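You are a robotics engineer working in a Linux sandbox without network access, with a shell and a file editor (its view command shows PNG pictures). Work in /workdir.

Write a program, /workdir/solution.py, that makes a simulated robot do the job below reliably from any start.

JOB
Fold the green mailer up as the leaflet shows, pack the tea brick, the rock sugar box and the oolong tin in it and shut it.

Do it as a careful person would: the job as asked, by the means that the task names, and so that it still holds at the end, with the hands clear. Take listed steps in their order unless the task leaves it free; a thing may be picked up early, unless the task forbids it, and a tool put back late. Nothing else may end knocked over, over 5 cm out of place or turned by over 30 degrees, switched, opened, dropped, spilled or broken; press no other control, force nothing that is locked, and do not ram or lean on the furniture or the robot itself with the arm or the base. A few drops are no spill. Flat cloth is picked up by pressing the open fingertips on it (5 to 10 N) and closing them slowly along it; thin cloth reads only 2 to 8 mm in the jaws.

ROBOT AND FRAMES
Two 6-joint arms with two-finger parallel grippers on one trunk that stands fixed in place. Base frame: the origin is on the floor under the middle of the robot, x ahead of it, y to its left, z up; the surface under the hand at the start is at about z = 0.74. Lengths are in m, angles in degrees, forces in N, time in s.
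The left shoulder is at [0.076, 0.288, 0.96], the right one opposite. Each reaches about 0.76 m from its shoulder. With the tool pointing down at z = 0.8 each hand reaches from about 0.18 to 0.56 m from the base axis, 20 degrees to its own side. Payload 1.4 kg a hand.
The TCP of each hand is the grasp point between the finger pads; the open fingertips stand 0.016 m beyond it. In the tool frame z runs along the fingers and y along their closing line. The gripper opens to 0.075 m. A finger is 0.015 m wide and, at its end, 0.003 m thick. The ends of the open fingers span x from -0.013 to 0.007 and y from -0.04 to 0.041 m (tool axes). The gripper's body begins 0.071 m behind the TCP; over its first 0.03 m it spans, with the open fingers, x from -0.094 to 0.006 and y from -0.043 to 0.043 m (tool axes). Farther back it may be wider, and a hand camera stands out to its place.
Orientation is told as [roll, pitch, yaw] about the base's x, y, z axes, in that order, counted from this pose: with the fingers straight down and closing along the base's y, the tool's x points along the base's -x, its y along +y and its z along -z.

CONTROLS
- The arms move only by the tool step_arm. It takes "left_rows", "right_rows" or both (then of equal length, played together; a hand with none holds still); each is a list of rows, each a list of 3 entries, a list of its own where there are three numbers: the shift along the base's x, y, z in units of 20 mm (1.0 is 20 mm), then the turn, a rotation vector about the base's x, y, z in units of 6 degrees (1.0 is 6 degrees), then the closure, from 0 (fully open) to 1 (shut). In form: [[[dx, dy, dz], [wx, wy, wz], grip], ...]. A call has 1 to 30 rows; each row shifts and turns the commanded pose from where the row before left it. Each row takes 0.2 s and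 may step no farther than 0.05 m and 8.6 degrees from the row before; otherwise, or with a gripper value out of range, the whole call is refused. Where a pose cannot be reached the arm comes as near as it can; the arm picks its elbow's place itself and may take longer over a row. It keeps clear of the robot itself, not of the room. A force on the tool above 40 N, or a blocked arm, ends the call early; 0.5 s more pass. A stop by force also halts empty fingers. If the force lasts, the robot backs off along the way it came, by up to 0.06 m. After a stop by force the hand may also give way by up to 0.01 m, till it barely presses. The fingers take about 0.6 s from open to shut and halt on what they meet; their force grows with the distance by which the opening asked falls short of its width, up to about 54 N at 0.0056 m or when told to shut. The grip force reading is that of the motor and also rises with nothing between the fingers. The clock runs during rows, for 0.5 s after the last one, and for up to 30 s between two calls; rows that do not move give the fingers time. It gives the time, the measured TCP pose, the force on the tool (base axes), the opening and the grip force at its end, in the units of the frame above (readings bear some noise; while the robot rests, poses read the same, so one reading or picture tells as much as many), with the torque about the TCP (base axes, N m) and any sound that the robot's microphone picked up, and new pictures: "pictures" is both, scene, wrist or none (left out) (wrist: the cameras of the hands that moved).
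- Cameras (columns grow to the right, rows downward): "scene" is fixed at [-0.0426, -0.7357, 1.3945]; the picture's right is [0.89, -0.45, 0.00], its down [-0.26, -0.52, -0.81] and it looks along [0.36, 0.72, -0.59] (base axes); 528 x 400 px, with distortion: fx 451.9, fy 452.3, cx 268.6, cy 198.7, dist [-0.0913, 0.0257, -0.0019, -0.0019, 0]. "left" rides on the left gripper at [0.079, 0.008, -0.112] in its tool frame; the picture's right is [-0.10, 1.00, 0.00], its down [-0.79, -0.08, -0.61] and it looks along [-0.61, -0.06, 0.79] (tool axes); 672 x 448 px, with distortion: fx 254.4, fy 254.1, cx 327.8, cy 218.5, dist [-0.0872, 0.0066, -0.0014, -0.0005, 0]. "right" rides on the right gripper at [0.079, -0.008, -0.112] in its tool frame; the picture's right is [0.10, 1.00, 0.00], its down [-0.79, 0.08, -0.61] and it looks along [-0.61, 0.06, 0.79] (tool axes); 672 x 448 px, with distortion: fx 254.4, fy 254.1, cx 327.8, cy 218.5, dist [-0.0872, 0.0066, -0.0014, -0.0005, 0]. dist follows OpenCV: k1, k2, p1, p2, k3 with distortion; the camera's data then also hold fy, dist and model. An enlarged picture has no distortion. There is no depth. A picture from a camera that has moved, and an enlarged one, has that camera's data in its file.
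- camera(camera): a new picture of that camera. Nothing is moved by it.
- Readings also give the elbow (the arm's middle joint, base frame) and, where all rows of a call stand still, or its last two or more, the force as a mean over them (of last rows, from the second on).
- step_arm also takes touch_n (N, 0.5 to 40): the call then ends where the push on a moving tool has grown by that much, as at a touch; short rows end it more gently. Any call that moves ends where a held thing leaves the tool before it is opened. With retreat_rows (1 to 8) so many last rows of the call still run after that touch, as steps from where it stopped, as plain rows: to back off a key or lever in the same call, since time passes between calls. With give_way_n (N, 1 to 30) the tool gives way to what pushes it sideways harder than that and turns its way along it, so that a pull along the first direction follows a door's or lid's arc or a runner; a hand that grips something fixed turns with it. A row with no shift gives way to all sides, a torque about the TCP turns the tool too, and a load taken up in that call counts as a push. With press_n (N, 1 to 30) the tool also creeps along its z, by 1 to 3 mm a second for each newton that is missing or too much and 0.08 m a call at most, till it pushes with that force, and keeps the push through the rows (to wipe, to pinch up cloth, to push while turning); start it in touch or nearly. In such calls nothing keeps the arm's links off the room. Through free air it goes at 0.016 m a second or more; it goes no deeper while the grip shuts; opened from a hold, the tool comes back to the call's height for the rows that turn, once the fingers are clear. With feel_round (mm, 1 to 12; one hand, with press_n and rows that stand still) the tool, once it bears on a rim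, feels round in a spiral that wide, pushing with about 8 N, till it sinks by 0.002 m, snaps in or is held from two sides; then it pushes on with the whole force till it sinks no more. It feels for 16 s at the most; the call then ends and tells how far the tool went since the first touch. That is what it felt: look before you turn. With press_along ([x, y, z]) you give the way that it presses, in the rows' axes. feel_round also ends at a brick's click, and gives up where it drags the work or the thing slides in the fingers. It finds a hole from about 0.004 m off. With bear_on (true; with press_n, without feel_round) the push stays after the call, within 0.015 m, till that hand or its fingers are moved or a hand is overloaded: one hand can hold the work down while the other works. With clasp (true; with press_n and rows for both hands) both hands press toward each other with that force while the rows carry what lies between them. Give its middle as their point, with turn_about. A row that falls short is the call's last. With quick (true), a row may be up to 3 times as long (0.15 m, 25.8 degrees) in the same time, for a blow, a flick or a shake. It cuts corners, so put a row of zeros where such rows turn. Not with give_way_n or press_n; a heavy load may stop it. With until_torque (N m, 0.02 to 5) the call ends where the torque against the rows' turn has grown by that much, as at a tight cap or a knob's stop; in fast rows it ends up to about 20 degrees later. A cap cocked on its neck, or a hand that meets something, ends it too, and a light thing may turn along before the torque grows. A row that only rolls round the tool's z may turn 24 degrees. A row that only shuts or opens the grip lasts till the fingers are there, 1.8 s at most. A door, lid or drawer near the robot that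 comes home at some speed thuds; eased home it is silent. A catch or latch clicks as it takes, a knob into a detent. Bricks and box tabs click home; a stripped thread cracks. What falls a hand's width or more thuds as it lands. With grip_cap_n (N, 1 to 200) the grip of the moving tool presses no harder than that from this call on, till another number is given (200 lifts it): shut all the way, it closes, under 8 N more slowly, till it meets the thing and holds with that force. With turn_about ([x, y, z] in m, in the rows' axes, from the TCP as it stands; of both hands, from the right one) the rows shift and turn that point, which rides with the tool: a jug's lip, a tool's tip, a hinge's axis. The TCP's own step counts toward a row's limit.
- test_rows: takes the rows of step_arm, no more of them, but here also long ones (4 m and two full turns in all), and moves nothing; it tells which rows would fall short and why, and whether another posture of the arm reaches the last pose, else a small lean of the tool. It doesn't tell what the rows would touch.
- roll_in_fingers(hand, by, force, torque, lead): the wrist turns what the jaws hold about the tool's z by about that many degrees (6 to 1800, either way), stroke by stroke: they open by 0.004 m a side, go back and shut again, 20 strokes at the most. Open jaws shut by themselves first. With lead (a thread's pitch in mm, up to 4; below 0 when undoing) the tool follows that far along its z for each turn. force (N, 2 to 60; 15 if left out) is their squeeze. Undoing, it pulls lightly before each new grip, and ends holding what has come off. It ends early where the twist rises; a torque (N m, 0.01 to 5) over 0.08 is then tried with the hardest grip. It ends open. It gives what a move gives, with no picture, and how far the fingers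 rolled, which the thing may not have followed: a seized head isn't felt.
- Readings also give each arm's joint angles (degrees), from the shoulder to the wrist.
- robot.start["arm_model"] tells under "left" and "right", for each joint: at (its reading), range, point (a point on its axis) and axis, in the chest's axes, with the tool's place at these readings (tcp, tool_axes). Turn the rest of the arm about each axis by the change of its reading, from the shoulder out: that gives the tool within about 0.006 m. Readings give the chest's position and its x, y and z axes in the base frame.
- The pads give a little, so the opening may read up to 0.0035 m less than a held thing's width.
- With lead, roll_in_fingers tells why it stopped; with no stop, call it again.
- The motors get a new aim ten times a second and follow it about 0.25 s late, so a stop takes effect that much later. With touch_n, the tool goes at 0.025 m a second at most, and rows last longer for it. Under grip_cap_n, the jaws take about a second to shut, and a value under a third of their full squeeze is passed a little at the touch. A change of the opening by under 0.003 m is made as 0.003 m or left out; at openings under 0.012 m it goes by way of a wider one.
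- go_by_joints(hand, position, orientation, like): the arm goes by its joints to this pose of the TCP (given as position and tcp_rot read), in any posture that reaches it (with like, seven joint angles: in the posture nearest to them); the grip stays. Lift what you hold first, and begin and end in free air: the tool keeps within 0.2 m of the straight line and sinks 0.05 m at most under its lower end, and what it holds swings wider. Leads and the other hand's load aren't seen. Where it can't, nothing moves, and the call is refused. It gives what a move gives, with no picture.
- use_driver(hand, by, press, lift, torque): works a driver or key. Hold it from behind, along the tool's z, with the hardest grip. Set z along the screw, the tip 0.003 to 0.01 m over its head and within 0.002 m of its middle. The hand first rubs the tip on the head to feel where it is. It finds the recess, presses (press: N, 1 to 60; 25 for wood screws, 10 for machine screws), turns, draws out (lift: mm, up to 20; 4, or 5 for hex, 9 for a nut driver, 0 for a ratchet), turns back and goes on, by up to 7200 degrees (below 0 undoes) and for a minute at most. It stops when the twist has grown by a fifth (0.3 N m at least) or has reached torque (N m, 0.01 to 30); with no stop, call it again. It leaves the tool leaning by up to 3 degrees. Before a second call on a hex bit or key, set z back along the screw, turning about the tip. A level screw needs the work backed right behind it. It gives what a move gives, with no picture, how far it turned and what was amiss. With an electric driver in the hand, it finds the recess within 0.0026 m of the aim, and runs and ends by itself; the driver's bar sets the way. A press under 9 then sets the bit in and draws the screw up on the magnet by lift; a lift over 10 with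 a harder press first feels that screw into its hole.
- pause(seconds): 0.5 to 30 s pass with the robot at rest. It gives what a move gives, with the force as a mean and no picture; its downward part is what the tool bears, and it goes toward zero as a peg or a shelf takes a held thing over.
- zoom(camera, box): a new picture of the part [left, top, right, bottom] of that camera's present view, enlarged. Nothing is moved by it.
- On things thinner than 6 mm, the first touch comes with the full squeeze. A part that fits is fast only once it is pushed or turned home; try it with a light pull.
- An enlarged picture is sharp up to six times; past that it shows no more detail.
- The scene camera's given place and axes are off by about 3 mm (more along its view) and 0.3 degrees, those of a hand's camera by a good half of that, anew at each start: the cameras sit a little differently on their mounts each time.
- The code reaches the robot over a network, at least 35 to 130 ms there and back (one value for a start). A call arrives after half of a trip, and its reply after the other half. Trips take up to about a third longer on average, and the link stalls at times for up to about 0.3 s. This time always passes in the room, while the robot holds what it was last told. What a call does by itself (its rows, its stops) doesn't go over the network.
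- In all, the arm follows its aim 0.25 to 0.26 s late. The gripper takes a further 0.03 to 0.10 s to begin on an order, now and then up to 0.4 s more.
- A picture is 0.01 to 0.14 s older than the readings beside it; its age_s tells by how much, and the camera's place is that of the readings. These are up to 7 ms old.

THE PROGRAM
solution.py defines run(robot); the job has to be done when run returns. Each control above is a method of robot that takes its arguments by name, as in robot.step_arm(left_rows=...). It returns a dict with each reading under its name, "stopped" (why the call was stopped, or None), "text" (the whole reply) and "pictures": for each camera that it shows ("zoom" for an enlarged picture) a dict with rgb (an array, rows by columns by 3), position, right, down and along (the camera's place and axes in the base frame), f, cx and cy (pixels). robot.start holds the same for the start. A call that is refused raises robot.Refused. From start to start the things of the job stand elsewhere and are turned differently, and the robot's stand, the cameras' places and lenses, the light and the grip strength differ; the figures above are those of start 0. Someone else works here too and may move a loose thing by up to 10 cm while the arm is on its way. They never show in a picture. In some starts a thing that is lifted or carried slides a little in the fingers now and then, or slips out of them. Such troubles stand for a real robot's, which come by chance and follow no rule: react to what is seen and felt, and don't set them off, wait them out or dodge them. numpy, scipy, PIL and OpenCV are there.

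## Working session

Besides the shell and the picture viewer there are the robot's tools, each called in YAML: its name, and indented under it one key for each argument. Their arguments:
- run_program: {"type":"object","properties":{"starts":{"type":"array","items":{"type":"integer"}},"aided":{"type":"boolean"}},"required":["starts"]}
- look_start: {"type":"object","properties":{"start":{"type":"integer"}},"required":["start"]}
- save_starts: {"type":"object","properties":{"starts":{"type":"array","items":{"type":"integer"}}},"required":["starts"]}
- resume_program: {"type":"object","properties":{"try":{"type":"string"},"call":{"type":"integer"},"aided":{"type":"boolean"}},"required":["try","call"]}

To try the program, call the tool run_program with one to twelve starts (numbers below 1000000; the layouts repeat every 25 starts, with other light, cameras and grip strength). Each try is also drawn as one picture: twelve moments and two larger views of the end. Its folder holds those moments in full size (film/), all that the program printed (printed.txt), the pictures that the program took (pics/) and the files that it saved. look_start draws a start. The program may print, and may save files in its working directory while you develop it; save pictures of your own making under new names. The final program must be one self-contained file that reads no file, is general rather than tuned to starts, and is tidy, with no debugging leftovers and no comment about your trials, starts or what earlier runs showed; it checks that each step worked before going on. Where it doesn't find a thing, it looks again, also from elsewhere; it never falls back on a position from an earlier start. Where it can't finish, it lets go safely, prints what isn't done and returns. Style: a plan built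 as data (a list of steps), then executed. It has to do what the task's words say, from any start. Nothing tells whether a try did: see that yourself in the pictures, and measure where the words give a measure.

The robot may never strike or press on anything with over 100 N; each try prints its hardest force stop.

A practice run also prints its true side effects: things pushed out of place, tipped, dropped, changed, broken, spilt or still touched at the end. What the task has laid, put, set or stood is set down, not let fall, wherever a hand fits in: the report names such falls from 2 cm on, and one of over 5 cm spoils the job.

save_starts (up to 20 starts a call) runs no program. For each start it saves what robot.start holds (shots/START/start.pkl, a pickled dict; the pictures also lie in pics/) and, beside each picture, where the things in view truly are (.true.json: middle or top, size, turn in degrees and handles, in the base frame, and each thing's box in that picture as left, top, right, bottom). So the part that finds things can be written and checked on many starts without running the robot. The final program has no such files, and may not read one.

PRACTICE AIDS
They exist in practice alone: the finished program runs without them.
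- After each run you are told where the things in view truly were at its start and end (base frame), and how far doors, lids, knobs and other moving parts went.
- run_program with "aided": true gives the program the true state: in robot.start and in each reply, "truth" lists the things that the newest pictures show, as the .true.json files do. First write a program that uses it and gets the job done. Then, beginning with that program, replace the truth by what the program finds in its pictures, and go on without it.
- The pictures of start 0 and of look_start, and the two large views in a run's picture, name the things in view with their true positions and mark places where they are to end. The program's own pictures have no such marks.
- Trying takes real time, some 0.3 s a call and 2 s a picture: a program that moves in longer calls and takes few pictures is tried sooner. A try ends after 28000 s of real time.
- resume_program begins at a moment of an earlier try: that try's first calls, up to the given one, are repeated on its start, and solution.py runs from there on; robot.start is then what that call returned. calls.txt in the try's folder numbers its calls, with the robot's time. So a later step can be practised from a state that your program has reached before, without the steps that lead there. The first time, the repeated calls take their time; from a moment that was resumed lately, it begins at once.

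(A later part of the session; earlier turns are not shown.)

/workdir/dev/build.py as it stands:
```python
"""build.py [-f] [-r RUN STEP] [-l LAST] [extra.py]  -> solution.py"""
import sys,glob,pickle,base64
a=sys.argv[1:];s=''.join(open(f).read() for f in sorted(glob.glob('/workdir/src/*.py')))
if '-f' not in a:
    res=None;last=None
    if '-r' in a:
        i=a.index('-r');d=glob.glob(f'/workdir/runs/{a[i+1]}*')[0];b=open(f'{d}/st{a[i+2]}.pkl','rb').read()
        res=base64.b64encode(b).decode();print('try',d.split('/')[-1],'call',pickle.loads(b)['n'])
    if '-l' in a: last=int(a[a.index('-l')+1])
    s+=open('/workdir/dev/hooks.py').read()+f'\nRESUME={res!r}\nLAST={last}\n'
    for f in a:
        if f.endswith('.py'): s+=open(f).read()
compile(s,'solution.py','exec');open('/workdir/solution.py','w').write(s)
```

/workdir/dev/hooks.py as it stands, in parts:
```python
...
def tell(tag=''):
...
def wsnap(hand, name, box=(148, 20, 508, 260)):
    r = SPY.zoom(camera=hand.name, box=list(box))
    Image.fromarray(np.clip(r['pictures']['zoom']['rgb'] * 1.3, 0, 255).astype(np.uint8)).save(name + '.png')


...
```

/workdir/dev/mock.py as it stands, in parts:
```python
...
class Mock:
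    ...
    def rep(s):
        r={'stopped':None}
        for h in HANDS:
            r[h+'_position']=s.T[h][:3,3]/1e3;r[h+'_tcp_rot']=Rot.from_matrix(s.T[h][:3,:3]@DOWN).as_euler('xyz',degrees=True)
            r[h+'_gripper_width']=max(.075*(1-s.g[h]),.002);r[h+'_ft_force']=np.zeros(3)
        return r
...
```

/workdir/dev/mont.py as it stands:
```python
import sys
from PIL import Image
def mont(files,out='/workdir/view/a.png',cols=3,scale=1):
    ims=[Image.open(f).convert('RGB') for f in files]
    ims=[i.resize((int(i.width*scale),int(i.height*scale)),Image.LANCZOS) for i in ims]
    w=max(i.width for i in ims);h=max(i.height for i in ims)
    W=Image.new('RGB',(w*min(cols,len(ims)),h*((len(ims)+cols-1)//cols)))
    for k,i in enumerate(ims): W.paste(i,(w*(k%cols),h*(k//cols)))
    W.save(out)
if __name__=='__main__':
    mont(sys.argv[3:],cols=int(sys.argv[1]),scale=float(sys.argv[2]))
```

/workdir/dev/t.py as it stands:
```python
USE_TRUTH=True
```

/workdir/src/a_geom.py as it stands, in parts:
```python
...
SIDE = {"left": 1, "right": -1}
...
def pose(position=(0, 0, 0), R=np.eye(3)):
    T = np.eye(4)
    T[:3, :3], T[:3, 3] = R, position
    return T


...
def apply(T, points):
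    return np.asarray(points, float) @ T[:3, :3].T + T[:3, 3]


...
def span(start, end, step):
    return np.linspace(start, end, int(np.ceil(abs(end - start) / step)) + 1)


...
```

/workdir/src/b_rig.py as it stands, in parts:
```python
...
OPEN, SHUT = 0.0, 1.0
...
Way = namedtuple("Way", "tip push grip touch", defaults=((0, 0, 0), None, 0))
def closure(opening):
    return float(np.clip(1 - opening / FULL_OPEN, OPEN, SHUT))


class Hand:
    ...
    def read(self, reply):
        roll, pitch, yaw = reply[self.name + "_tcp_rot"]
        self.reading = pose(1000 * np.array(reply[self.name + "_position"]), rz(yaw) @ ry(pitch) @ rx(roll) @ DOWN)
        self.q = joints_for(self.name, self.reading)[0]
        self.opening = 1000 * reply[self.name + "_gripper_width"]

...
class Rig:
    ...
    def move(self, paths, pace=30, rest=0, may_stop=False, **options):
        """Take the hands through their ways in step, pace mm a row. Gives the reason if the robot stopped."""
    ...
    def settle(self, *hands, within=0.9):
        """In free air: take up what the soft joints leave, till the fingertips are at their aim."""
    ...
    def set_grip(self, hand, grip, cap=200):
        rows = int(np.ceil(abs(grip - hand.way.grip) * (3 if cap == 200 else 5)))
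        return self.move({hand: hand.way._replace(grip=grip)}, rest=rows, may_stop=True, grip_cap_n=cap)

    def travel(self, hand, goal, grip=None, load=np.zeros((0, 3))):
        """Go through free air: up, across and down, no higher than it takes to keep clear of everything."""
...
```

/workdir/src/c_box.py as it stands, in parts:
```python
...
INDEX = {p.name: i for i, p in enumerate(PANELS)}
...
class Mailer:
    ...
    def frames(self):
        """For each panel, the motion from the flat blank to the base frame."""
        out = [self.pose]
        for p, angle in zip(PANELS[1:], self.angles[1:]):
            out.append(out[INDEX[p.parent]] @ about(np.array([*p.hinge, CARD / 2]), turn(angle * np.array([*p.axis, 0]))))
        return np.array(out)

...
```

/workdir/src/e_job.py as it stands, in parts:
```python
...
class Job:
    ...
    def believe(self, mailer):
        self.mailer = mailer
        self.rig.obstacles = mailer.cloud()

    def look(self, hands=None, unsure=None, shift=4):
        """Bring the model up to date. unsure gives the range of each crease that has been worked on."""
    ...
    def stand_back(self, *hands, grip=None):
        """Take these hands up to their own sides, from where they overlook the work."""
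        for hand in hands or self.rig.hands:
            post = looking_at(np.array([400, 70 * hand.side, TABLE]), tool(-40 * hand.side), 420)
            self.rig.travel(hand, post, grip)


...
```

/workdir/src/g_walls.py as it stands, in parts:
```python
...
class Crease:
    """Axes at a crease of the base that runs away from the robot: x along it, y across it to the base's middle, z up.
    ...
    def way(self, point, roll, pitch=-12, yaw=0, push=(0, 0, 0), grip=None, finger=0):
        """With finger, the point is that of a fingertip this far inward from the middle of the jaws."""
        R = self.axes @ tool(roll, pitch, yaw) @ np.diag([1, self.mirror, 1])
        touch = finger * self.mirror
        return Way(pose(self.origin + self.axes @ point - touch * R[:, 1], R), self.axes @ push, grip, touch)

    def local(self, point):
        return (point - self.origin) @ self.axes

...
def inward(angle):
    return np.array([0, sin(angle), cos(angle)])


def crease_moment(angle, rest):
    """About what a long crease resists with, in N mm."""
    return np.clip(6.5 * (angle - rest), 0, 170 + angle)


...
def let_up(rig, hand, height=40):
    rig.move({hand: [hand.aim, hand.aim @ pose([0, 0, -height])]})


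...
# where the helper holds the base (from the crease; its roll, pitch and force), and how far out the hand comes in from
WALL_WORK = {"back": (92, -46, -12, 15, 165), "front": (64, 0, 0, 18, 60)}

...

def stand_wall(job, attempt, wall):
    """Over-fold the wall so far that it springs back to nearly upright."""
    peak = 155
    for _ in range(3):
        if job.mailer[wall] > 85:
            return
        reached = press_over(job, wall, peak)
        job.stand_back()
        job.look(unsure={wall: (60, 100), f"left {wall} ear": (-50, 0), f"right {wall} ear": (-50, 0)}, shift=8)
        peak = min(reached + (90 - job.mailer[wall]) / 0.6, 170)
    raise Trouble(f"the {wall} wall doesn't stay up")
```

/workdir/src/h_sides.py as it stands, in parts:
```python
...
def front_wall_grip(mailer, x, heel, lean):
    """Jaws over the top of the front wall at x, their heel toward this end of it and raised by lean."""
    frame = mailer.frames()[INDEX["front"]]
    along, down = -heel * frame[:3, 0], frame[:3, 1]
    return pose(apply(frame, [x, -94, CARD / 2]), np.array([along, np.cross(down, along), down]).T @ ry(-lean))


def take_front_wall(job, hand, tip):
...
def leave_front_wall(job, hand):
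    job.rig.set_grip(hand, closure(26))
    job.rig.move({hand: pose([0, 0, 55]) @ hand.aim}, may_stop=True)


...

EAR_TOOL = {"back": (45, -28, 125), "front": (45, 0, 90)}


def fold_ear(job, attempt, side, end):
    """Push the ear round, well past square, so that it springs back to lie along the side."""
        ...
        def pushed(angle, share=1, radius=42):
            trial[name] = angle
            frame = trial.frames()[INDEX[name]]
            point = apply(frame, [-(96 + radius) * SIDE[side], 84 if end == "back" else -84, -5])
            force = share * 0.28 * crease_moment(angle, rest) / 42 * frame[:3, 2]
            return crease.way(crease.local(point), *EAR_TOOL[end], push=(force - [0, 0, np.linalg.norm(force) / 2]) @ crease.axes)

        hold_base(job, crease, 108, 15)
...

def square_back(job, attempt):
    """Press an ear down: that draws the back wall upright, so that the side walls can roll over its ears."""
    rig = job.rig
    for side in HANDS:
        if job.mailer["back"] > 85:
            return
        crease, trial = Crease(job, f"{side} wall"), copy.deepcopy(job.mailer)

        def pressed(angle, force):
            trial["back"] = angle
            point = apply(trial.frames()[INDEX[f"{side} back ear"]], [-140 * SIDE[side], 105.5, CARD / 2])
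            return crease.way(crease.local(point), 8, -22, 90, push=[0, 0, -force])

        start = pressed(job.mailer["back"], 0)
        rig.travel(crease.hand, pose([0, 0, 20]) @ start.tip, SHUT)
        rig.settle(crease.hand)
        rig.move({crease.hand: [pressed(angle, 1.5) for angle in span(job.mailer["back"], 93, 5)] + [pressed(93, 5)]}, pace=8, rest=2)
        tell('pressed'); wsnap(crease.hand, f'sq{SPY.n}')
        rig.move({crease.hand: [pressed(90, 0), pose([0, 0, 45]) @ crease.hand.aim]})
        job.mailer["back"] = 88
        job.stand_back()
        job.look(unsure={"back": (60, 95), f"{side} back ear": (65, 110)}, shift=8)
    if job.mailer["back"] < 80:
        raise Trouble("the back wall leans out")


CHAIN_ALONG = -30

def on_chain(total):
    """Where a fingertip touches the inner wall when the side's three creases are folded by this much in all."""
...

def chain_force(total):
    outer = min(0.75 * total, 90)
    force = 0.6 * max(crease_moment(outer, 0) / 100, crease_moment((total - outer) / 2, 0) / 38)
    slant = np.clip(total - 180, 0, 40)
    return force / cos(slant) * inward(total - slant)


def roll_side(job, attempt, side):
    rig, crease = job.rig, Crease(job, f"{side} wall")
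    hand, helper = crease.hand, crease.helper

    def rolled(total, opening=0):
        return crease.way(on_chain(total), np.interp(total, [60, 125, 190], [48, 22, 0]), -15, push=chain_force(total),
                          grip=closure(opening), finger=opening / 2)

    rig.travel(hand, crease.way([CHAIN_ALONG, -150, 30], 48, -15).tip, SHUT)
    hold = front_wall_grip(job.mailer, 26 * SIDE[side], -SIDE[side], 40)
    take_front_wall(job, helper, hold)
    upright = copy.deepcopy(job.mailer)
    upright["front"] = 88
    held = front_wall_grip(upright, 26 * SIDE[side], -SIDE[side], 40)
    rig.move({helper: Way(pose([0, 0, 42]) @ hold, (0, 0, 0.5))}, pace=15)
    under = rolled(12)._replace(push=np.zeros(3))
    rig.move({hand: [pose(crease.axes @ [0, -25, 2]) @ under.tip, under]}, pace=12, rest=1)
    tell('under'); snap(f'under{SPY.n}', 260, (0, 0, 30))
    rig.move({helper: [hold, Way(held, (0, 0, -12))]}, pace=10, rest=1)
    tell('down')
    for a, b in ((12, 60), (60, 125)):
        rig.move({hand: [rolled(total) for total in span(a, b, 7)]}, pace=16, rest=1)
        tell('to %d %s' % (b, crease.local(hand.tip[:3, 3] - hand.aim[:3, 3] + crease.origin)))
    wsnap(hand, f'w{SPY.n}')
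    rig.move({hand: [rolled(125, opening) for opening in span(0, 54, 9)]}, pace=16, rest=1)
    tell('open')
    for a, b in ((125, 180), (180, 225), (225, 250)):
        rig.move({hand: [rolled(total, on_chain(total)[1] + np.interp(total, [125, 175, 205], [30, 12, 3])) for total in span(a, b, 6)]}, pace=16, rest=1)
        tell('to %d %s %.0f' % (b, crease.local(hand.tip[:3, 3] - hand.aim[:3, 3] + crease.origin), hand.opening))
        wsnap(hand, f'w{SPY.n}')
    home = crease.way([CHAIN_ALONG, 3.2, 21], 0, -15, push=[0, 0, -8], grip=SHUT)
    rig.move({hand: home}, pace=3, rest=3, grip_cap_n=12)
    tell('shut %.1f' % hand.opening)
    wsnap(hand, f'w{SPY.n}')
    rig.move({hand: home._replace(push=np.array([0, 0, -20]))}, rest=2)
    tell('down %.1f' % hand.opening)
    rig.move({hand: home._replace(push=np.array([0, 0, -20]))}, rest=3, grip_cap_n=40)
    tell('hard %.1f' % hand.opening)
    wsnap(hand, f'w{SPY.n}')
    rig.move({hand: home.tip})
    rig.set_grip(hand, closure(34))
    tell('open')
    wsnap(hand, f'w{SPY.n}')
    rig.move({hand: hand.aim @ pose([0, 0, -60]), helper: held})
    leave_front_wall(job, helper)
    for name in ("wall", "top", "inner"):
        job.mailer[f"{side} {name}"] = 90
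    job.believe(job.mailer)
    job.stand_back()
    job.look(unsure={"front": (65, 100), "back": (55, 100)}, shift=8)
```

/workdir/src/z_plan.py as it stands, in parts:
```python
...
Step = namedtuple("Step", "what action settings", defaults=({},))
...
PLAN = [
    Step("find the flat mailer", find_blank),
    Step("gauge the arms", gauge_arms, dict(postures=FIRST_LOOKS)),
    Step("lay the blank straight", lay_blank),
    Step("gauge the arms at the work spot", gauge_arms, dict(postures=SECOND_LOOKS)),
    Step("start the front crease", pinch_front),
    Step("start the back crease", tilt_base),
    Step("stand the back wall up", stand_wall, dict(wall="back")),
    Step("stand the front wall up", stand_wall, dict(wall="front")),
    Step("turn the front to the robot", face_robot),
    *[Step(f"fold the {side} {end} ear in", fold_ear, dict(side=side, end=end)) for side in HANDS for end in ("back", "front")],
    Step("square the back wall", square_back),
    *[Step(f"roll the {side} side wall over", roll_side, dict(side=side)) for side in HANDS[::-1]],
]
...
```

```bash
cd /workdir && head -c 2000 runs/037_start1/printed.txt | cut -c1-130; python3 dev/mont.py 3 0.7 runs/037_start1/w3{60,62,64,66,69,72}.png
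```

```text
#249 peak T@408.0,-9.0,-96.0 t0 fr=89 ba=66 li=-3 fl=1 LFE=-41 LBE=119 LG=-1 RFE=-41 RBE=-27 ~fl,RBE,RT,RI,RG
#260 look s731 m0.11 d [-9.6 -7.4] -0.2 ba:69/69 LBE:60/61 LW:-4/0 RW:-3/0
#269 peak T@409.0,-8.0,-96.0 t0 fr=89 ba=73 li=-3 fl=1 LFE=-41 LBE=172 LG=-1 RFE=-41 RBE=-15 ~fl,RBE,RT,RI,RG
#279 look s730 m0.13 d [-9.3 -8.2] -0.2 ba:72/73 LBE:99/93
#279 [9] fold the left back ear in (2s) @399.7,-15.2,-96.2 fr=89 ba=73 li=-3 fl=1 LFE=-41 LBE=93 LG=-1 RFE=-41 RBE=-17 | T@409.0,-
#285 peak T@410.0,-7.0,-96.0 t0 fr=82 ba=73 li=-3 fl=1 LFE=158 LBE=93 LG=-1 RFE=-41 RBE=-17 ~li,fl,LG,RI,RG
#294 look s729 m0.13 d [-9.2 -8.4] -0.2 fr:79/82 LFE:79/83
#294 [10] fold the left front ear in (1s) @400.8,-14.4,-96.2 fr=82 ba=73 li=-3 fl=1 LFE=83 LBE=93 LG=-1 RFE=-41 RBE=-18 | T@410.0,
#303 peak T@410.0,-6.0,-96.0 t0 fr=82 ba=76 li=-3 fl=1 LFE=83 LBE=93 LG=-1 RFE=-41 RBE=142 ~fl,LT,LI,LG,RI
#313 look s719 m0.15 d [-9.9 -7.4] -0.1 ba:76/76 RBE:73/74
#313 [11] fold the right back ear in (1s) @401.1,-14.4,-96.1 fr=82 ba=76 li=-3 LFE=83 LBE=93 LG=-1 RFE=-41 RBE=74 | T@411.0,-7.0,-
#321 peak T@411.0,-7.0,-96.0 t0 fr=82 ba=76 li=-3 LFE=83 LBE=93 LG=-1 RFE=158 RBE=74 ~fl,LT,LI,LG,RG
#330 look s750 m0.11 d [-9.2 -7.6] -0.1 fr:79/82 RFE:80/83
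#330 [12] fold the right front ear in (1s) @401.8,-14.6,-96.1 fr=82 ba=76 li=-3 LFE=83 LBE=93 LG=-1 RFE=83 RBE=74 | T@411.0,-7.0,-
#336 pressed T@413.0,-7.0,-96.0 t0 fr=82 ba=92 li=-3 LFE=83 LBE=92 LG=-1 RFE=83 RBE=74 ~RFE,RBE,RW,RT,RI
#344 look s786 m0.11 d [-9.2 -7.2] -1.0 ba:90/91 LBE:107/92
#344 [13] square the back wall (1s) @403.8,-14.2,-97.0 fr=82 ba=91 li=-3 LFE=83 LBE=92 LG=-1 RFE=83 RBE=74 | T@413.0,-7.0,-96.0 t0
```

View /workdir/view/a.png

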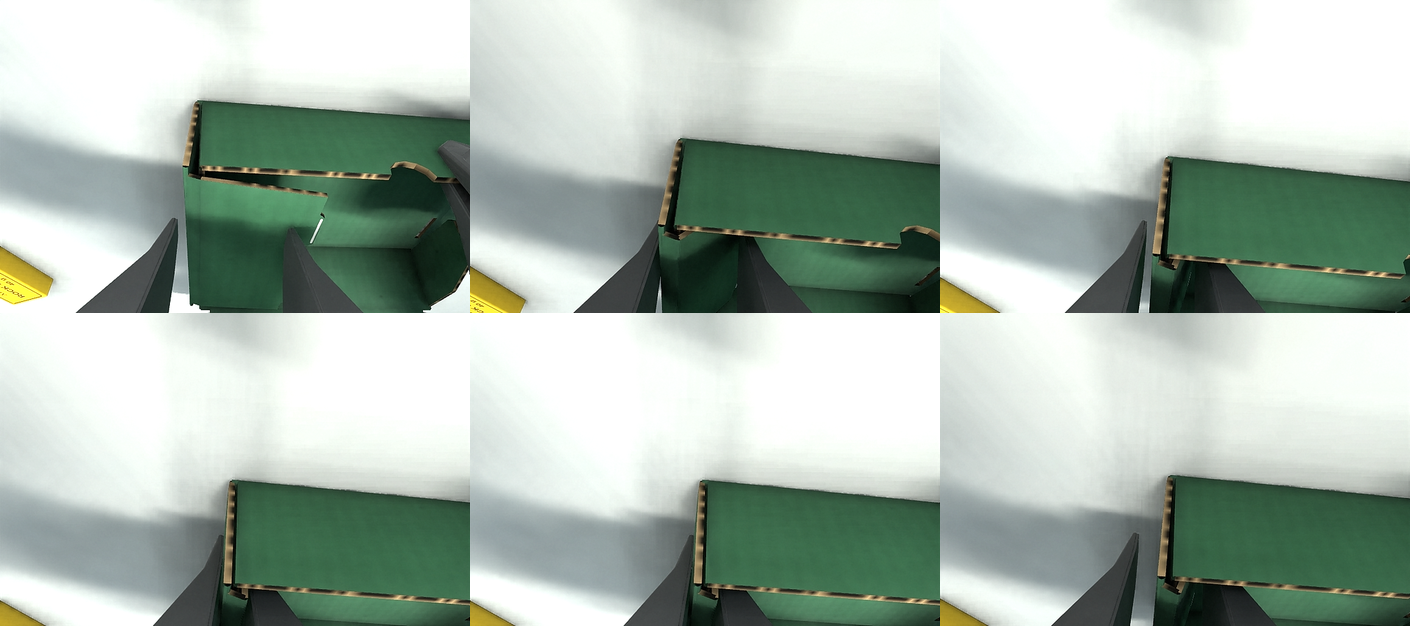

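```bash
cd /workdir
python3 - <<'EOF'
s=open('src/h_sides.py').read()
a=s.index('def square_back');b=s.index('CHAIN_ALONG = -30')
s=s[:a]+'''def push_lid_upright(job, side):
    """This side's hand goes behind the lid's wing and draws the lid and the back wall upright."""
    crease, trial = Crease(job, f"{side} wall"), copy.deepcopy(job.mailer)

    def behind(angle, out=116):
        trial["back"] = angle
        return crease.way(crease.local(apply(trial.frames()[INDEX["lid"]], [-out * SIDE[side], 185, -4])), 62, 0, 90)

    start = max(job.mailer["back"] - 24, 48)
    job.rig.travel(crease.hand, behind(start, 160).tip, SHUT)
    job.rig.move({crease.hand: [behind(angle) for angle in span(start, 97, 8)]}, pace=16, rest=1)
    job.mailer["back"] = 90


'''+s[b:]
s=s.replace("""        wsnap(hand, f'w{SPY.n}')
    home =""","""        wsnap(hand, f'w{SPY.n}')
        if b == 180:
            rig.move({helper: held})
            leave_front_wall(job, helper)
            tell('left')
            push_lid_upright(job, helper.name)
            tell('upright')
    home =""")
s=s.replace("""    rig.move({hand: hand.aim @ pose([0, 0, -60]), helper: held})
    leave_front_wall(job, helper)
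""","""    rig.move({hand: hand.aim @ pose([0, 0, -60]), helper: helper.aim @ pose([0, 0, -50])})
""")
s=s.replace('''EAR_TOOL = {"back": (45, -28, 125), "front": (45, 0, 90)}


''','')
s=s.replace("""            return crease.way(crease.local(point), *EAR_TOOL[end], push=(force - [0, 0, np.linalg.norm(force) / 2]) @ crease.axes)
""","""            pitch = np.interp(angle, [40, 150], [-10, -22]) if end == "back" else 0
            return crease.way(crease.local(point), 48, pitch, 90, push=force @ crease.axes)
""").replace('84 if end == "back" else -84','88 if end == "back" else -88')
open('src/h_sides.py','w').write(s)
s=open('src/g_walls.py').read()
s=s.replace('''def stand_wall(job, attempt, wall):
    """Over-fold the wall so far that it springs back to nearly upright."""
    peak = 155
    for _ in range(3):
        if job.mailer[wall] > 85:''','''def stand_wall(job, attempt, wall, peak, least):
    """Over-fold the wall so far that it springs back to nearly upright."""
    for _ in range(3):
        if job.mailer[wall] > least:''').replace("(90 - job.mailer[wall])","(least + 6 - job.mailer[wall])")
s=s.replace('''"back": (92, -46, -12, 15, 165)''','''"back": (90, -44, -12, 15, 165)''')
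open('src/g_walls.py','w').write(s)
s=open('/workdir/src/z_plan.py').read()
s=s.replace("""    Step("square the back wall", square_back),
""","""    Step("square the back wall", lambda job, attempt: None),
""").replace('dict(wall="back")','dict(wall="back", peak=147, least=72)').replace('dict(wall="front")','dict(wall="front", peak=155, least=83)')
open('/workdir/src/z_plan.py','w').write(s)
EOF
python3 dev/build.py -r 037 14 -l 15 dev/t.py && python3 dev/mock.py 1 | grep -v '^#[0-9]* [a-z]' | cut -c1-150
```

```text
try 037_start1 call 344
#383 [14] roll the right side wall over (1s) @403.8,-14.2,-97.0 fr=88 ba=88 li=-3 LFE=83 LBE=92 LG=-1 RFE=83 RBE=74 RW=90 RT=90 RI=90 | T@413.0,-7.0,-
rows 252 pics 1
```

resume_program:
  try: "037_start1"
  call: 344
  aided: true

```text
start 1: the program ran to its end; ended at 891 s after 42 calls; force stops 0; side effects: none; picture: runs/038_start1/film.png
truly, at the start (base frame, m): green mailer middle [0.44, -0.079, 0.741], turned 1.0 degrees; tea brick middle [0.369, -0.382, 0.749], turned -7.0 degrees; green mailer inside top [0.44, -0.075, 0.743], turned 1.0 degrees; rock sugar box middle [0.478, -0.285, 0.75], turned -161.0 degrees; oolong tin middle [0.355, 0.316, 0.75], turned 75.0 degrees; green mailer left front ear middle [0.32, -0.167, 0.741], turned to -0.0 degrees (shut 90.0, open 0.0); green mailer left back ear middle [0.318, 0.006, 0.741], turned to 0.0 degrees (shut 90.0, open 0.0); green mailer left lid wing middle [0.33, 0.096, 0.741], turned to 0.0 degrees (shut 90.0, open 0.0); green mailer front wall middle [0.441, -0.167, 0.741], turned to 0.0 degrees (shut 90.0, open 0.0); green mailer left outer wall middle [0.313, -0.08, 0.741], turned to -0.0 degrees (shut 90.0, open 0.0); green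 mailer left wall top middle [0.28, -0.081, 0.741], turned to 0.0 degrees (shut 90.0, open 0.0); green mailer left inner wall middle [0.249, -0.081, 0.741], turned to 0.0 degrees (shut 90.0, open 0.0); green mailer back wall middle [0.439, 0.009, 0.741], turned to -0.0 degrees (shut 90.0, open 0.0); green mailer lid middle [0.438, 0.096, 0.741], turned to -0.0 degrees (shut 90.0, open 0.0); green mailer tuck flap middle [0.437, 0.178, 0.741], turned to -0.0 degrees (shut 90.0, open 0.0); green mailer right front ear middle [0.562, -0.164, 0.741], turned to -0.0 degrees (shut 90.0, open 0.0)
truly, at the end (base frame, m): green mailer middle [0.406, -0.009, 0.741], turned -94.0 degrees; tea brick middle [0.369, -0.382, 0.749], turned -7.0 degrees; green mailer inside top [0.41, -0.009, 0.743], turned -94.0 degrees; rock sugar box middle [0.478, -0.285, 0.75], turned -161.0 degrees; oolong tin middle [0.355, 0.316, 0.75], turned 75.0 degrees; green mailer right lid wing middle [0.455, -0.121, 0.858], turned to 0.0 degrees (shut 90.0, open 0.0); green mailer right wall top middle [0.399, -0.104, 0.801], turned to 69.7 degrees (shut 90.0, open 0.0); green mailer left lid wing middle [0.471, 0.095, 0.858], turned to 1.5 degrees (shut 90.0, open 0.0); green mailer right outer wall middle [0.399, -0.107, 0.771], turned to 89.8 degrees (shut 90.0, open 0.0); green mailer left inner wall middle [0.42, 0.182, 0.742], turned to -0.0 degrees (shut 90.0, open 0.0); green mailer right inner wall middle [0.399, -0.1, 0.773], turned to 108.2 degrees (shut 90.0, open 0.0); green mailer right front ear middle [0.366, -0.102, 0.769], turned to 89.6 degrees (shut 90.0, open 0.0); green mailer left wall top middle [0.417, 0.15, 0.742], turned to 0.4 degrees (shut 90.0, open 0.0); green mailer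 tuck flap middle [0.463, -0.013, 0.94], turned to 0.7 degrees (shut 90.0, open 0.0); green mailer left front ear middle [0.38, 0.091, 0.769], turned to 82.9 degrees (shut 90.0, open 0.0); green mailer left outer wall middle [0.415, 0.118, 0.742], turned to 0.0 degrees (shut 90.0, open 0.0)
truly, parts that move: green mailer left front ear turns from 90 (shut) to 0 (open) degrees: -0 at the start, -40.8 to 158.1 on the way, 82.9 at the end; green mailer left back ear turns from 90 (shut) to 0 (open) degrees: 0 at the start, -26.6 to 172 on the way, 92.3 at the end; green mailer left lid wing turns from 90 (shut) to 0 (open) degrees: 0 at the start, -1 to 3.2 on the way, 1.5 at the end; green mailer front wall turns from 90 (shut) to 0 (open) degrees: 0 at the start, 0 to 89.4 on the way, 89.4 at the end; green mailer left outer wall turns from 90 (shut) to 0 (open) degrees: -0 at the start, -0 to 0.2 on the way, 0 at the end; green mailer left wall top turns from 90 (shut) to 0 (open) degrees: 0 at the start, 0 to 0.4 on the way, 0.4 at the end; green mailer left inner wall turns from 90 (shut) to 0 (open) degrees: 0 at the start, 0 to 0 on the way, -0 at the end; green mailer back wall turns from 90 (shut) to 0 (open) degrees: -0 at the start, -0 to 92.3 on the way, 91.3 at the end
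#354 under T@408.0,-6.0,-96.0 t22 fr=61 ba=83 li=-3 LFE=83 LBE=92 LG=-1 RFE=83 RBE=74 ~li,fl,LI,LG,RG
#357 down T@410.0,-5.0,-96.0 t0 fr=89 ba=83 li=-3 LFE=83 LBE=92 LG=-1 RFE=83 RBE=74 RW=6 RT=3 RI=2 ~li,fl,LI,LG,RG
#358 to 60 [1.  0.6 1.9] T@410.0,-5.0,-96.0 t0 fr=89 ba=81 li=-3 LFE=83 LBE=92 LG=-1 RFE=85 RBE=76 RW=43 RT=10 RI=9 ~li,fl,LT,LI,LG
#359 to 125 [ 2.  -0.2 -0.8] T@410.0,-5.0,-96.0 t0 fr=89 ba=79 li=-3 LFE=83 LBE=92 LG=-1 RFE=90 RBE=90 RW=90 RT=17 RI=13 ~li,fl,LT,LI,LG
#361 open T@410.0,-5.0,-96.0 t0 fr=89 ba=79 li=-3 LFE=83 LBE=92 LG=-1 RFE=90 RBE=91 RW=90 RT=24 RI=12 ~li,fl,LT,LI,LG
#362 to 180 [1.5 4.8 0.4] 54 T@410.0,-5.0,-96.0 t0 fr=89 ba=80 li=-3 LFE=83 LBE=92 LG=-1 RFE=89 RBE=90 RW=87 RT=71 RI=17 ~li,fl,LT,LI,LG
#366 left T@410.0,-5.0,-96.0 t0 fr=89 ba=80 li=-3 LFE=83 LBE=92 LG=-1 RFE=89 RBE=90 RW=87 RT=73 RI=16 ~fl,LW,LT,LI,LG
#368 upright T@407.0,-4.0,-94.0 t0 fr=89 ba=92 li=-2 LFE=83 LBE=92 LG=2 RFE=89 RBE=89 RW=84 RT=78 RI=14 ~fl,LFE,LW,LT,LI
#369 to 225 [-2.1 -4.2 -8. ] 38 T@406.0,-9.0,-94.0 t0 fr=89 ba=91 li=-2 LFE=83 LBE=92 LG=2 RFE=89 RBE=90 RW=88 RT=98 RI=42 ~fl,LFE,LW,LT,LI
#371 to 250 [ -6.2 -10.8  -5.2] 25 T@403.0,-14.0,-94.0 t0 fr=89 ba=91 li=-2 LFE=83 LBE=92 LG=2 RFE=90 RBE=90 RW=89 RT=98 RI=62 ~fl,LFE,LW,LT,LI
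#373 shut 22.8 T@403.0,-14.0,-94.0 t0 fr=89 ba=91 li=-2 LFE=83 LBE=92 LG=2 RFE=90 RBE=90 RW=89 RT=93 RI=69 ~fl,LFE,LW,LT,LI
#375 down 22.5 T@403.0,-14.0,-94.0 t0 fr=89 ba=91 li=-2 LFE=83 LBE=92 LG=2 RFE=90 RBE=90 RW=89 RT=93 RI=70 ~fl,LFE,LW,LT,LI
#376 hard 19.5 T@403.0,-14.0,-94.0 t0 fr=89 ba=91 li=-2 LFE=83 LBE=92 LG=2 RFE=90 RBE=90 RW=90 RT=81 RI=84 ~fl,LFE,LW,LT,LI
#379 open T@406.0,-9.0,-95.0 t0 fr=89 ba=91 li=-1 LFE=83 LBE=92 LG=2 RFE=90 RBE=90 RW=90 RT=70 RI=108 ~fl,LFE,LW,LT,LI
#386 look s638 m0.21 d [-10.   -7.6] -0.7 fr:87/89 ba:92/91 RFE:82/90 RBE:75/90 RT:89/70 RI:90/108
#386 [14] roll the right side wall over (2s) @396.0,-16.6,-94.7 fr=89 ba=91 li=-1 LFE=83 LBE=92 LG=2 RFE=90 RBE=90 RW=90 RT=70 RI=108 | T@406.0,-9.0,-94.0 t0 fr=89 ba=91 li=-1 LFE=83 LBE=92 LG=2 RFE=90 RBE=90 RW=90 RT=70 RI=108 ~fr,ba,li,LBE,RBE
```

```bash
cd /workdir
python3 - <<'EOF'
s=open('src/h_sides.py').read()
a=s.index('def chain_force')
s=s[:a]+'''def chain_force(total):
    """Past level, friction lets the fingertip push straight down; the jaws do the rest between them."""
    outer = min(0.75 * total, 90)
    force = 0.6 * max(crease_moment(outer, 0) / 100, crease_moment((total - outer) / 2, 0) / 38)
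    return force * inward(min(total, 180)) * np.interp(total, [215, 245], [1, 0])


def roll_side(job, attempt, side):
    rig, crease = job.rig, Crease(job, f"{side} wall")
    hand, helper = crease.hand, crease.helper

    def rolled(total, opening=0):
        return crease.way(on_chain(total), np.interp(total, [60, 125, 190], [48, 22, 0]), -15, push=chain_force(total),
                          grip=closure(opening), finger=opening / 2)

    def straddled(start, end):
        return [rolled(total, on_chain(total)[1] + np.interp(total, [125, 175, 205], [30, 12, 3])) for total in span(start, end, 6)]

    rig.travel(hand, crease.way([CHAIN_ALONG, -150, 30], 48, -15).tip, SHUT)
    hold = front_wall_grip(job.mailer, 26 * SIDE[side], -SIDE[side], 40)
    take_front_wall(job, helper, hold)
    job.mailer["front"] = 89
    held = front_wall_grip(job.mailer, 26 * SIDE[side], -SIDE[side], 40)
    rig.move({helper: Way(pose([0, 0, 42]) @ hold, (0, 0, 0.5))}, pace=15)
    under = rolled(12).tip
    rig.move({hand: [pose(crease.axes @ [0, -25, 2]) @ under, under]}, pace=12, rest=1)
    tell('under')
    rig.move({helper: [hold, Way(held, (0, 0, -12))]}, pace=10, rest=1)
    rig.move({hand: [rolled(total) for total in span(12, 125, 7)] + [rolled(125, opening) for opening in span(0, 54, 9)]
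              + straddled(125, 180)}, pace=16)
    tell('180')
    if job.mailer[f"{helper.name} wall"] < 80:
        rig.move({helper: held})
        leave_front_wall(job, helper)
        push_lid_upright(job, helper.name)
    rig.move({hand: straddled(180, 245)}, pace=16, rest=1)
    tell('245 %.1f' % hand.opening)
    home = crease.way([CHAIN_ALONG, 3.2, 25], 0, -15, grip=SHUT)
    for cap in (20, 30, 45):
        rig.move({hand: home}, pace=3, rest=3, grip_cap_n=cap)
        tell('shut %.1f' % hand.opening); print(SPY.last['text'][-150:])
        if hand.opening < 11:
            break
    rig.set_grip(hand, closure(30))
    tell('open')
    ridge = crease.way([CHAIN_ALONG, 3.6, 62], 0, -15)
    rig.move({hand: [pose([0, 0, 12]) @ ridge.tip]})
    rig.set_grip(hand, SHUT)
    rig.settle(hand)
    for f in (8, 18):
        rig.move({hand: [ridge, Way(ridge.tip, (0, 0, -f))]}, pace=8, rest=1)
        tell('ridge %s' % (hand.tip - hand.aim)[:3, 3]); print(SPY.last['text'][-150:])
    wsnap(hand, f'w{SPY.n}')
    let_up(rig, hand)
    tell('up')
    if helper.opening > 1.5:
        rig.move({helper: held})
        leave_front_wall(job, helper)
    else:
        let_up(rig, helper, 50)
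    for name in ("wall", "top", "inner"):
        job.mailer[f"{side} {name}"] = 90
    job.believe(job.mailer)
    job.stand_back()
    job.look(unsure={"front": (65, 100), "back": (55, 100)}, shift=8)


'''
s=s.replace("if helper.opening > 1.5:",'if job.mailer[f"{helper.name} wall"] >= 80:')
open('src/h_sides.py','w').write(s)
EOF
python3 dev/build.py -r 037 14 dev/t.py && sed -i "s/r={'stopped':None}/r={'stopped':None,'text':''}/" dev/mock.py && python3 dev/mock.py 1 | grep -v '^#[0-9]* [a-z]' | cut -c1-150 | grep .
```

```text
try 037_start1 call 344
#357 180 T@413.0,-7.0,-96.0 t0 fr=82 ba=91 li=-3 LFE=83 LBE=92 LG=-1 RFE=83 RBE=74 ~
#363 245 28.1 T@413.0,-7.0,-96.0 t0 fr=82 ba=91 li=-3 LFE=83 LBE=92 LG=-1 RFE=83 RBE=74 ~
#377 [14] roll the right side wall over (0s) @403.8,-14.2,-97.0 fr=88 ba=88 li=-3 LFE=83 LBE=92 LG=-1 RFE=83 RBE=74 RW=90 RT=90 RI=90 | T@413.0,-7.0,-
#389 180 T@413.0,-7.0,-96.0 t0 fr=82 ba=91 li=-3 LFE=83 LBE=92 LG=-1 RFE=83 RBE=74 ~
#390 245 28.1 T@413.0,-7.0,-96.0 t0 fr=82 ba=91 li=-3 LFE=83 LBE=92 LG=-1 RFE=83 RBE=74 ~
#406 [15] roll the left side wall over (0s) @403.8,-14.2,-97.0 fr=88 ba=88 li=-3 LFE=83 LBE=92 LW=90 LT=90 LI=90 LG=-1 RFE=83 RBE=74 RW=90 RT=90 RI=90
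rows 460 pics 0
```

resume_program:
  try: "037_start1"
  call: 344
  aided: true

```text
start 1: the program ran to its end; ended at 941 s after 61 calls; force stops 0; side effects: none; picture: runs/039_start1/film.png
truly, at the start (base frame, m): green mailer middle [0.44, -0.079, 0.741], turned 1.0 degrees; tea brick middle [0.369, -0.382, 0.749], turned -7.0 degrees; green mailer inside top [0.44, -0.075, 0.743], turned 1.0 degrees; rock sugar box middle [0.478, -0.285, 0.75], turned -161.0 degrees; oolong tin middle [0.355, 0.316, 0.75], turned 75.0 degrees; green mailer left front ear middle [0.32, -0.167, 0.741], turned to -0.0 degrees (shut 90.0, open 0.0); green mailer left back ear middle [0.318, 0.006, 0.741], turned to 0.0 degrees (shut 90.0, open 0.0); green mailer left lid wing middle [0.33, 0.096, 0.741], turned to 0.0 degrees (shut 90.0, open 0.0); green mailer front wall middle [0.441, -0.167, 0.741], turned to 0.0 degrees (shut 90.0, open 0.0); green mailer left outer wall middle [0.313, -0.08, 0.741], turned to -0.0 degrees (shut 90.0, open 0.0); green mailer left wall top middle [0.28, -0.081, 0.741], turned to 0.0 degrees (shut 90.0, open 0.0); green mailer left inner wall middle [0.249, -0.081, 0.741], turned to 0.0 degrees (shut 90.0, open 0.0); green mailer back wall middle [0.439, 0.009, 0.741], turned to -0.0 degrees (shut 90.0, open 0.0); green mailer lid middle [0.438, 0.096, 0.741], turned to -0.0 degrees (shut 90.0, open 0.0); green mailer tuck flap middle [0.437, 0.178, 0.741], turned to -0.0 degrees (shut 90.0, open 0.0); green mailer right front ear middle [0.562, -0.164, 0.741], turned to -0.0 degrees (shut 90.0, open 0.0)
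truly, at the end (base frame, m): green mailer middle [0.445, -0.151, 0.808], turned -107.0 degrees; tea brick middle [0.369, -0.382, 0.749], turned -7.0 degrees; green mailer inside top [0.447, -0.152, 0.805], turned -107.0 degrees; rock sugar box middle [0.485, -0.286, 0.75], turned -162.0 degrees; oolong tin middle [0.355, 0.316, 0.75], turned 75.0 degrees; green mailer right front ear middle [0.435, -0.246, 0.851], turned to 88.2 degrees (shut 90.0, open 0.0); green mailer front wall middle [0.46, -0.152, 0.871], turned to 92.3 degrees (shut 90.0, open 0.0); green mailer right outer wall middle [0.429, -0.27, 0.82], turned to 45.2 degrees (shut 90.0, open 0.0); green mailer right wall top middle [0.445, -0.296, 0.827], turned to 52.2 degrees (shut 90.0, open 0.0); green mailer right inner wall middle [0.466, -0.274, 0.828], turned to 61.2 degrees (shut 90.0, open 0.0); green mailer back wall middle [0.485, -0.167, 0.753], turned to 81.6 degrees (shut 90.0, open 0.0); green mailer left inner wall middle [0.503, 0.031, 0.797], turned to 0.8 degrees (shut 90.0, open 0.0); green mailer left wall top middle [0.493, 0.001, 0.799], turned to 0.7 degrees (shut 90.0, open 0.0); green mailer left outer wall middle [0.483, -0.03, 0.801], turned to 0.5 degrees (shut 90.0, open 0.0); green mailer left back ear middle [0.509, -0.075, 0.774], turned to 92.2 degrees (shut 90.0, open 0.0); green mailer lid middle [0.567, -0.192, 0.758], turned to -3.1 degrees (shut 90.0, open 0.0)
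truly, parts that move: green mailer left front ear turns from 90 (shut) to 0 (open) degrees: -0 at the start, -0 to 83.2 on the way, 82.5 at the end; green mailer left back ear turns from 90 (shut) to 0 (open) degrees: 0 at the start, 0 to 92.4 on the way, 92.2 at the end; green mailer left lid wing turns from 90 (shut) to 0 (open) degrees: 0 at the start, -1 to 4.1 on the way, 1.4 at the end; green mailer front wall turns from 90 (shut) to 0 (open) degrees: 0 at the start, 0 to 92.3 on the way, 92.3 at the end; green mailer left outer wall turns from 90 (shut) to 0 (open) degrees: -0 at the start, -0 to 0.5 on the way, 0.5 at the end; green mailer left wall top turns from 90 (shut) to 0 (open) degrees: 0 at the start, 0 to 0.7 on the way, 0.7 at the end; green mailer left inner wall turns from 90 (shut) to 0 (open) degrees: 0 at the start, 0 to 0.8 on the way, 0.8 at the end; green mailer back wall turns from 90 (shut) to 0 (open) degrees: -0 at the start, -0 to 91.1 on the way, 81.6 at the end
,LT,LI,LG
#361 245 28.5 T@406.0,-2.0,-93.0 t0 fr=90 ba=90 li=-1 LFE=83 LBE=92 LG=2 RFE=90 RBE=90 RW=89 RT=98 RI=49 ~fl,LFE,LW,LT,LI
#362 shut 18.9 T@406.0,-1.0,-93.0 t0 fr=90 ba=90 li=-1 LFE=83 LBE=92 LG=2 RFE=90 RBE=90 RW=89 RT=96 RI=64 ~fl,LFE,LW,LT,LI
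 a turn about the tool's z of: [70.0, -170.0]
chest position: [0.0001, 0.0001, 0.9599]
chest axes: [[1.0, 0.0, 0.0], [0.0, 1.0, 0.0], [0.0, 0.0, 1.0]]
#363 shut 18.9 T@406.0,-1.0,-93.0 t0 fr=90 ba=90 li=-1 LFE=83 LBE=92 LG=2 RFE=90 RBE=90 RW=89 RT=96 RI=66 ~fl,LFE,LW,LT,LI
 a turn about the tool's z of: [70.0, -170.0]
chest position: [0.0001, 0.0001, 0.9599]
chest axes: [[1.0, 0.0, 0.0], [0.0, 1.0, 0.0], [0.0, 0.0, 1.0]]
#364 shut 18.6 T@406.0,-1.0,-93.0 t0 fr=90 ba=90 li=-1 LFE=83 LBE=92 LG=2 RFE=90 RBE=90 RW=89 RT=94 RI=67 ~fl,LFE,LW,LT,LI
rn about the tool's z of: [70.0, -170.0]
chest position: [-0.0, 0.0001, 0.9599]
chest axes: [[1.0, 0.0, 0.0001], [0.0, 1.0, 0.0], [-0.0001, 0.0, 1.0]]
#365 open T@406.0,-2.0,-93.0 t0 fr=90 ba=90 li=-1 LFE=83 LBE=92 LG=2 RFE=90 RBE=90 RW=89 RT=92 RI=58 ~fl,LFE,LW,LT,LI
#370 ridge [-0.4  6.2 -6. ] T@392.0,0.0,-90.0 t11 fr=90 ba=90 LFE=83 LBE=92 LG=4 RFE=90 RBE=90 RW=89 RT=90 RI=73 ~ba,LFE,LW,LT,LI
t the tool's z of: [70.0, -170.0]
chest position: [-0.0, 0.0001, 0.9599]
chest axes: [[1.0, 0.0, 0.0001], [0.0, 1.0, 0.0001], [-0.0001, -0.0001, 1.0]]
#371 ridge [ -7.2   4.7 -17.6] T@391.0,1.0,-90.0 t6 fr=90 ba=90 li=-2 LFE=83 LBE=92 LG=1 RFE=90 RBE=90 RW=90 RT=87 RI=77 ~ba,LFE,LW,LT,LI
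rn about the tool's z of: [70.0, -170.0]
chest position: [-0.0, 0.0001, 0.9599]
chest axes: [[1.0, 0.0, 0.0002], [0.0, 1.0, 0.0], [-0.0002, 0.0, 1.0]]
#373 up T@388.0,-13.0,-93.0 t10 fr=90 ba=91 li=-1 LFE=83 LBE=92 LG=2 RFE=90 RBE=90 RW=89 RT=75 RI=97 ~fl,LFE,LW,LT,LI
LOOK FAILED
#379 [14] roll the right side wall over (2s) @379.0,-137.0,-87.0 fr=90 ba=91 li=-2 LFE=83 LBE=92 LG=1 RFE=90 RBE=90 RW=90 RT=71 RI=103 | T@379.0,-137.0,-87.0 t38 fr=90 ba=91 li=-2 LFE=83 LBE=92 LG=1 RFE=90 RBE=90 RW=90 RT=71 RI=103 ~LW,LT,LI,LG,RBE
roll the left side wall over: the front wall isn't in the jaws
roll the left side wall over: the front wall isn't in the jaws
roll the left side wall over: the front wall isn't in the jaws
#405 [15] roll the left side wall over (0s) @379.0,-137.0,-87.0 fr=90 ba=91 li=-2 LFE=83 LBE=92 LG=1 RFE=90 RBE=90 RW=90 RT=71 RI=103 | T@445.0,-151.0,-107.0 t76 fr=92 ba=82 li=-2 LFE=82 LBE=92 LG=1 RFE=88 RBE=90 RW=45 RT=52 RI=61 ~li,fl,LG,RBE,RG
FAILED at 15 roll the left side wall over
```

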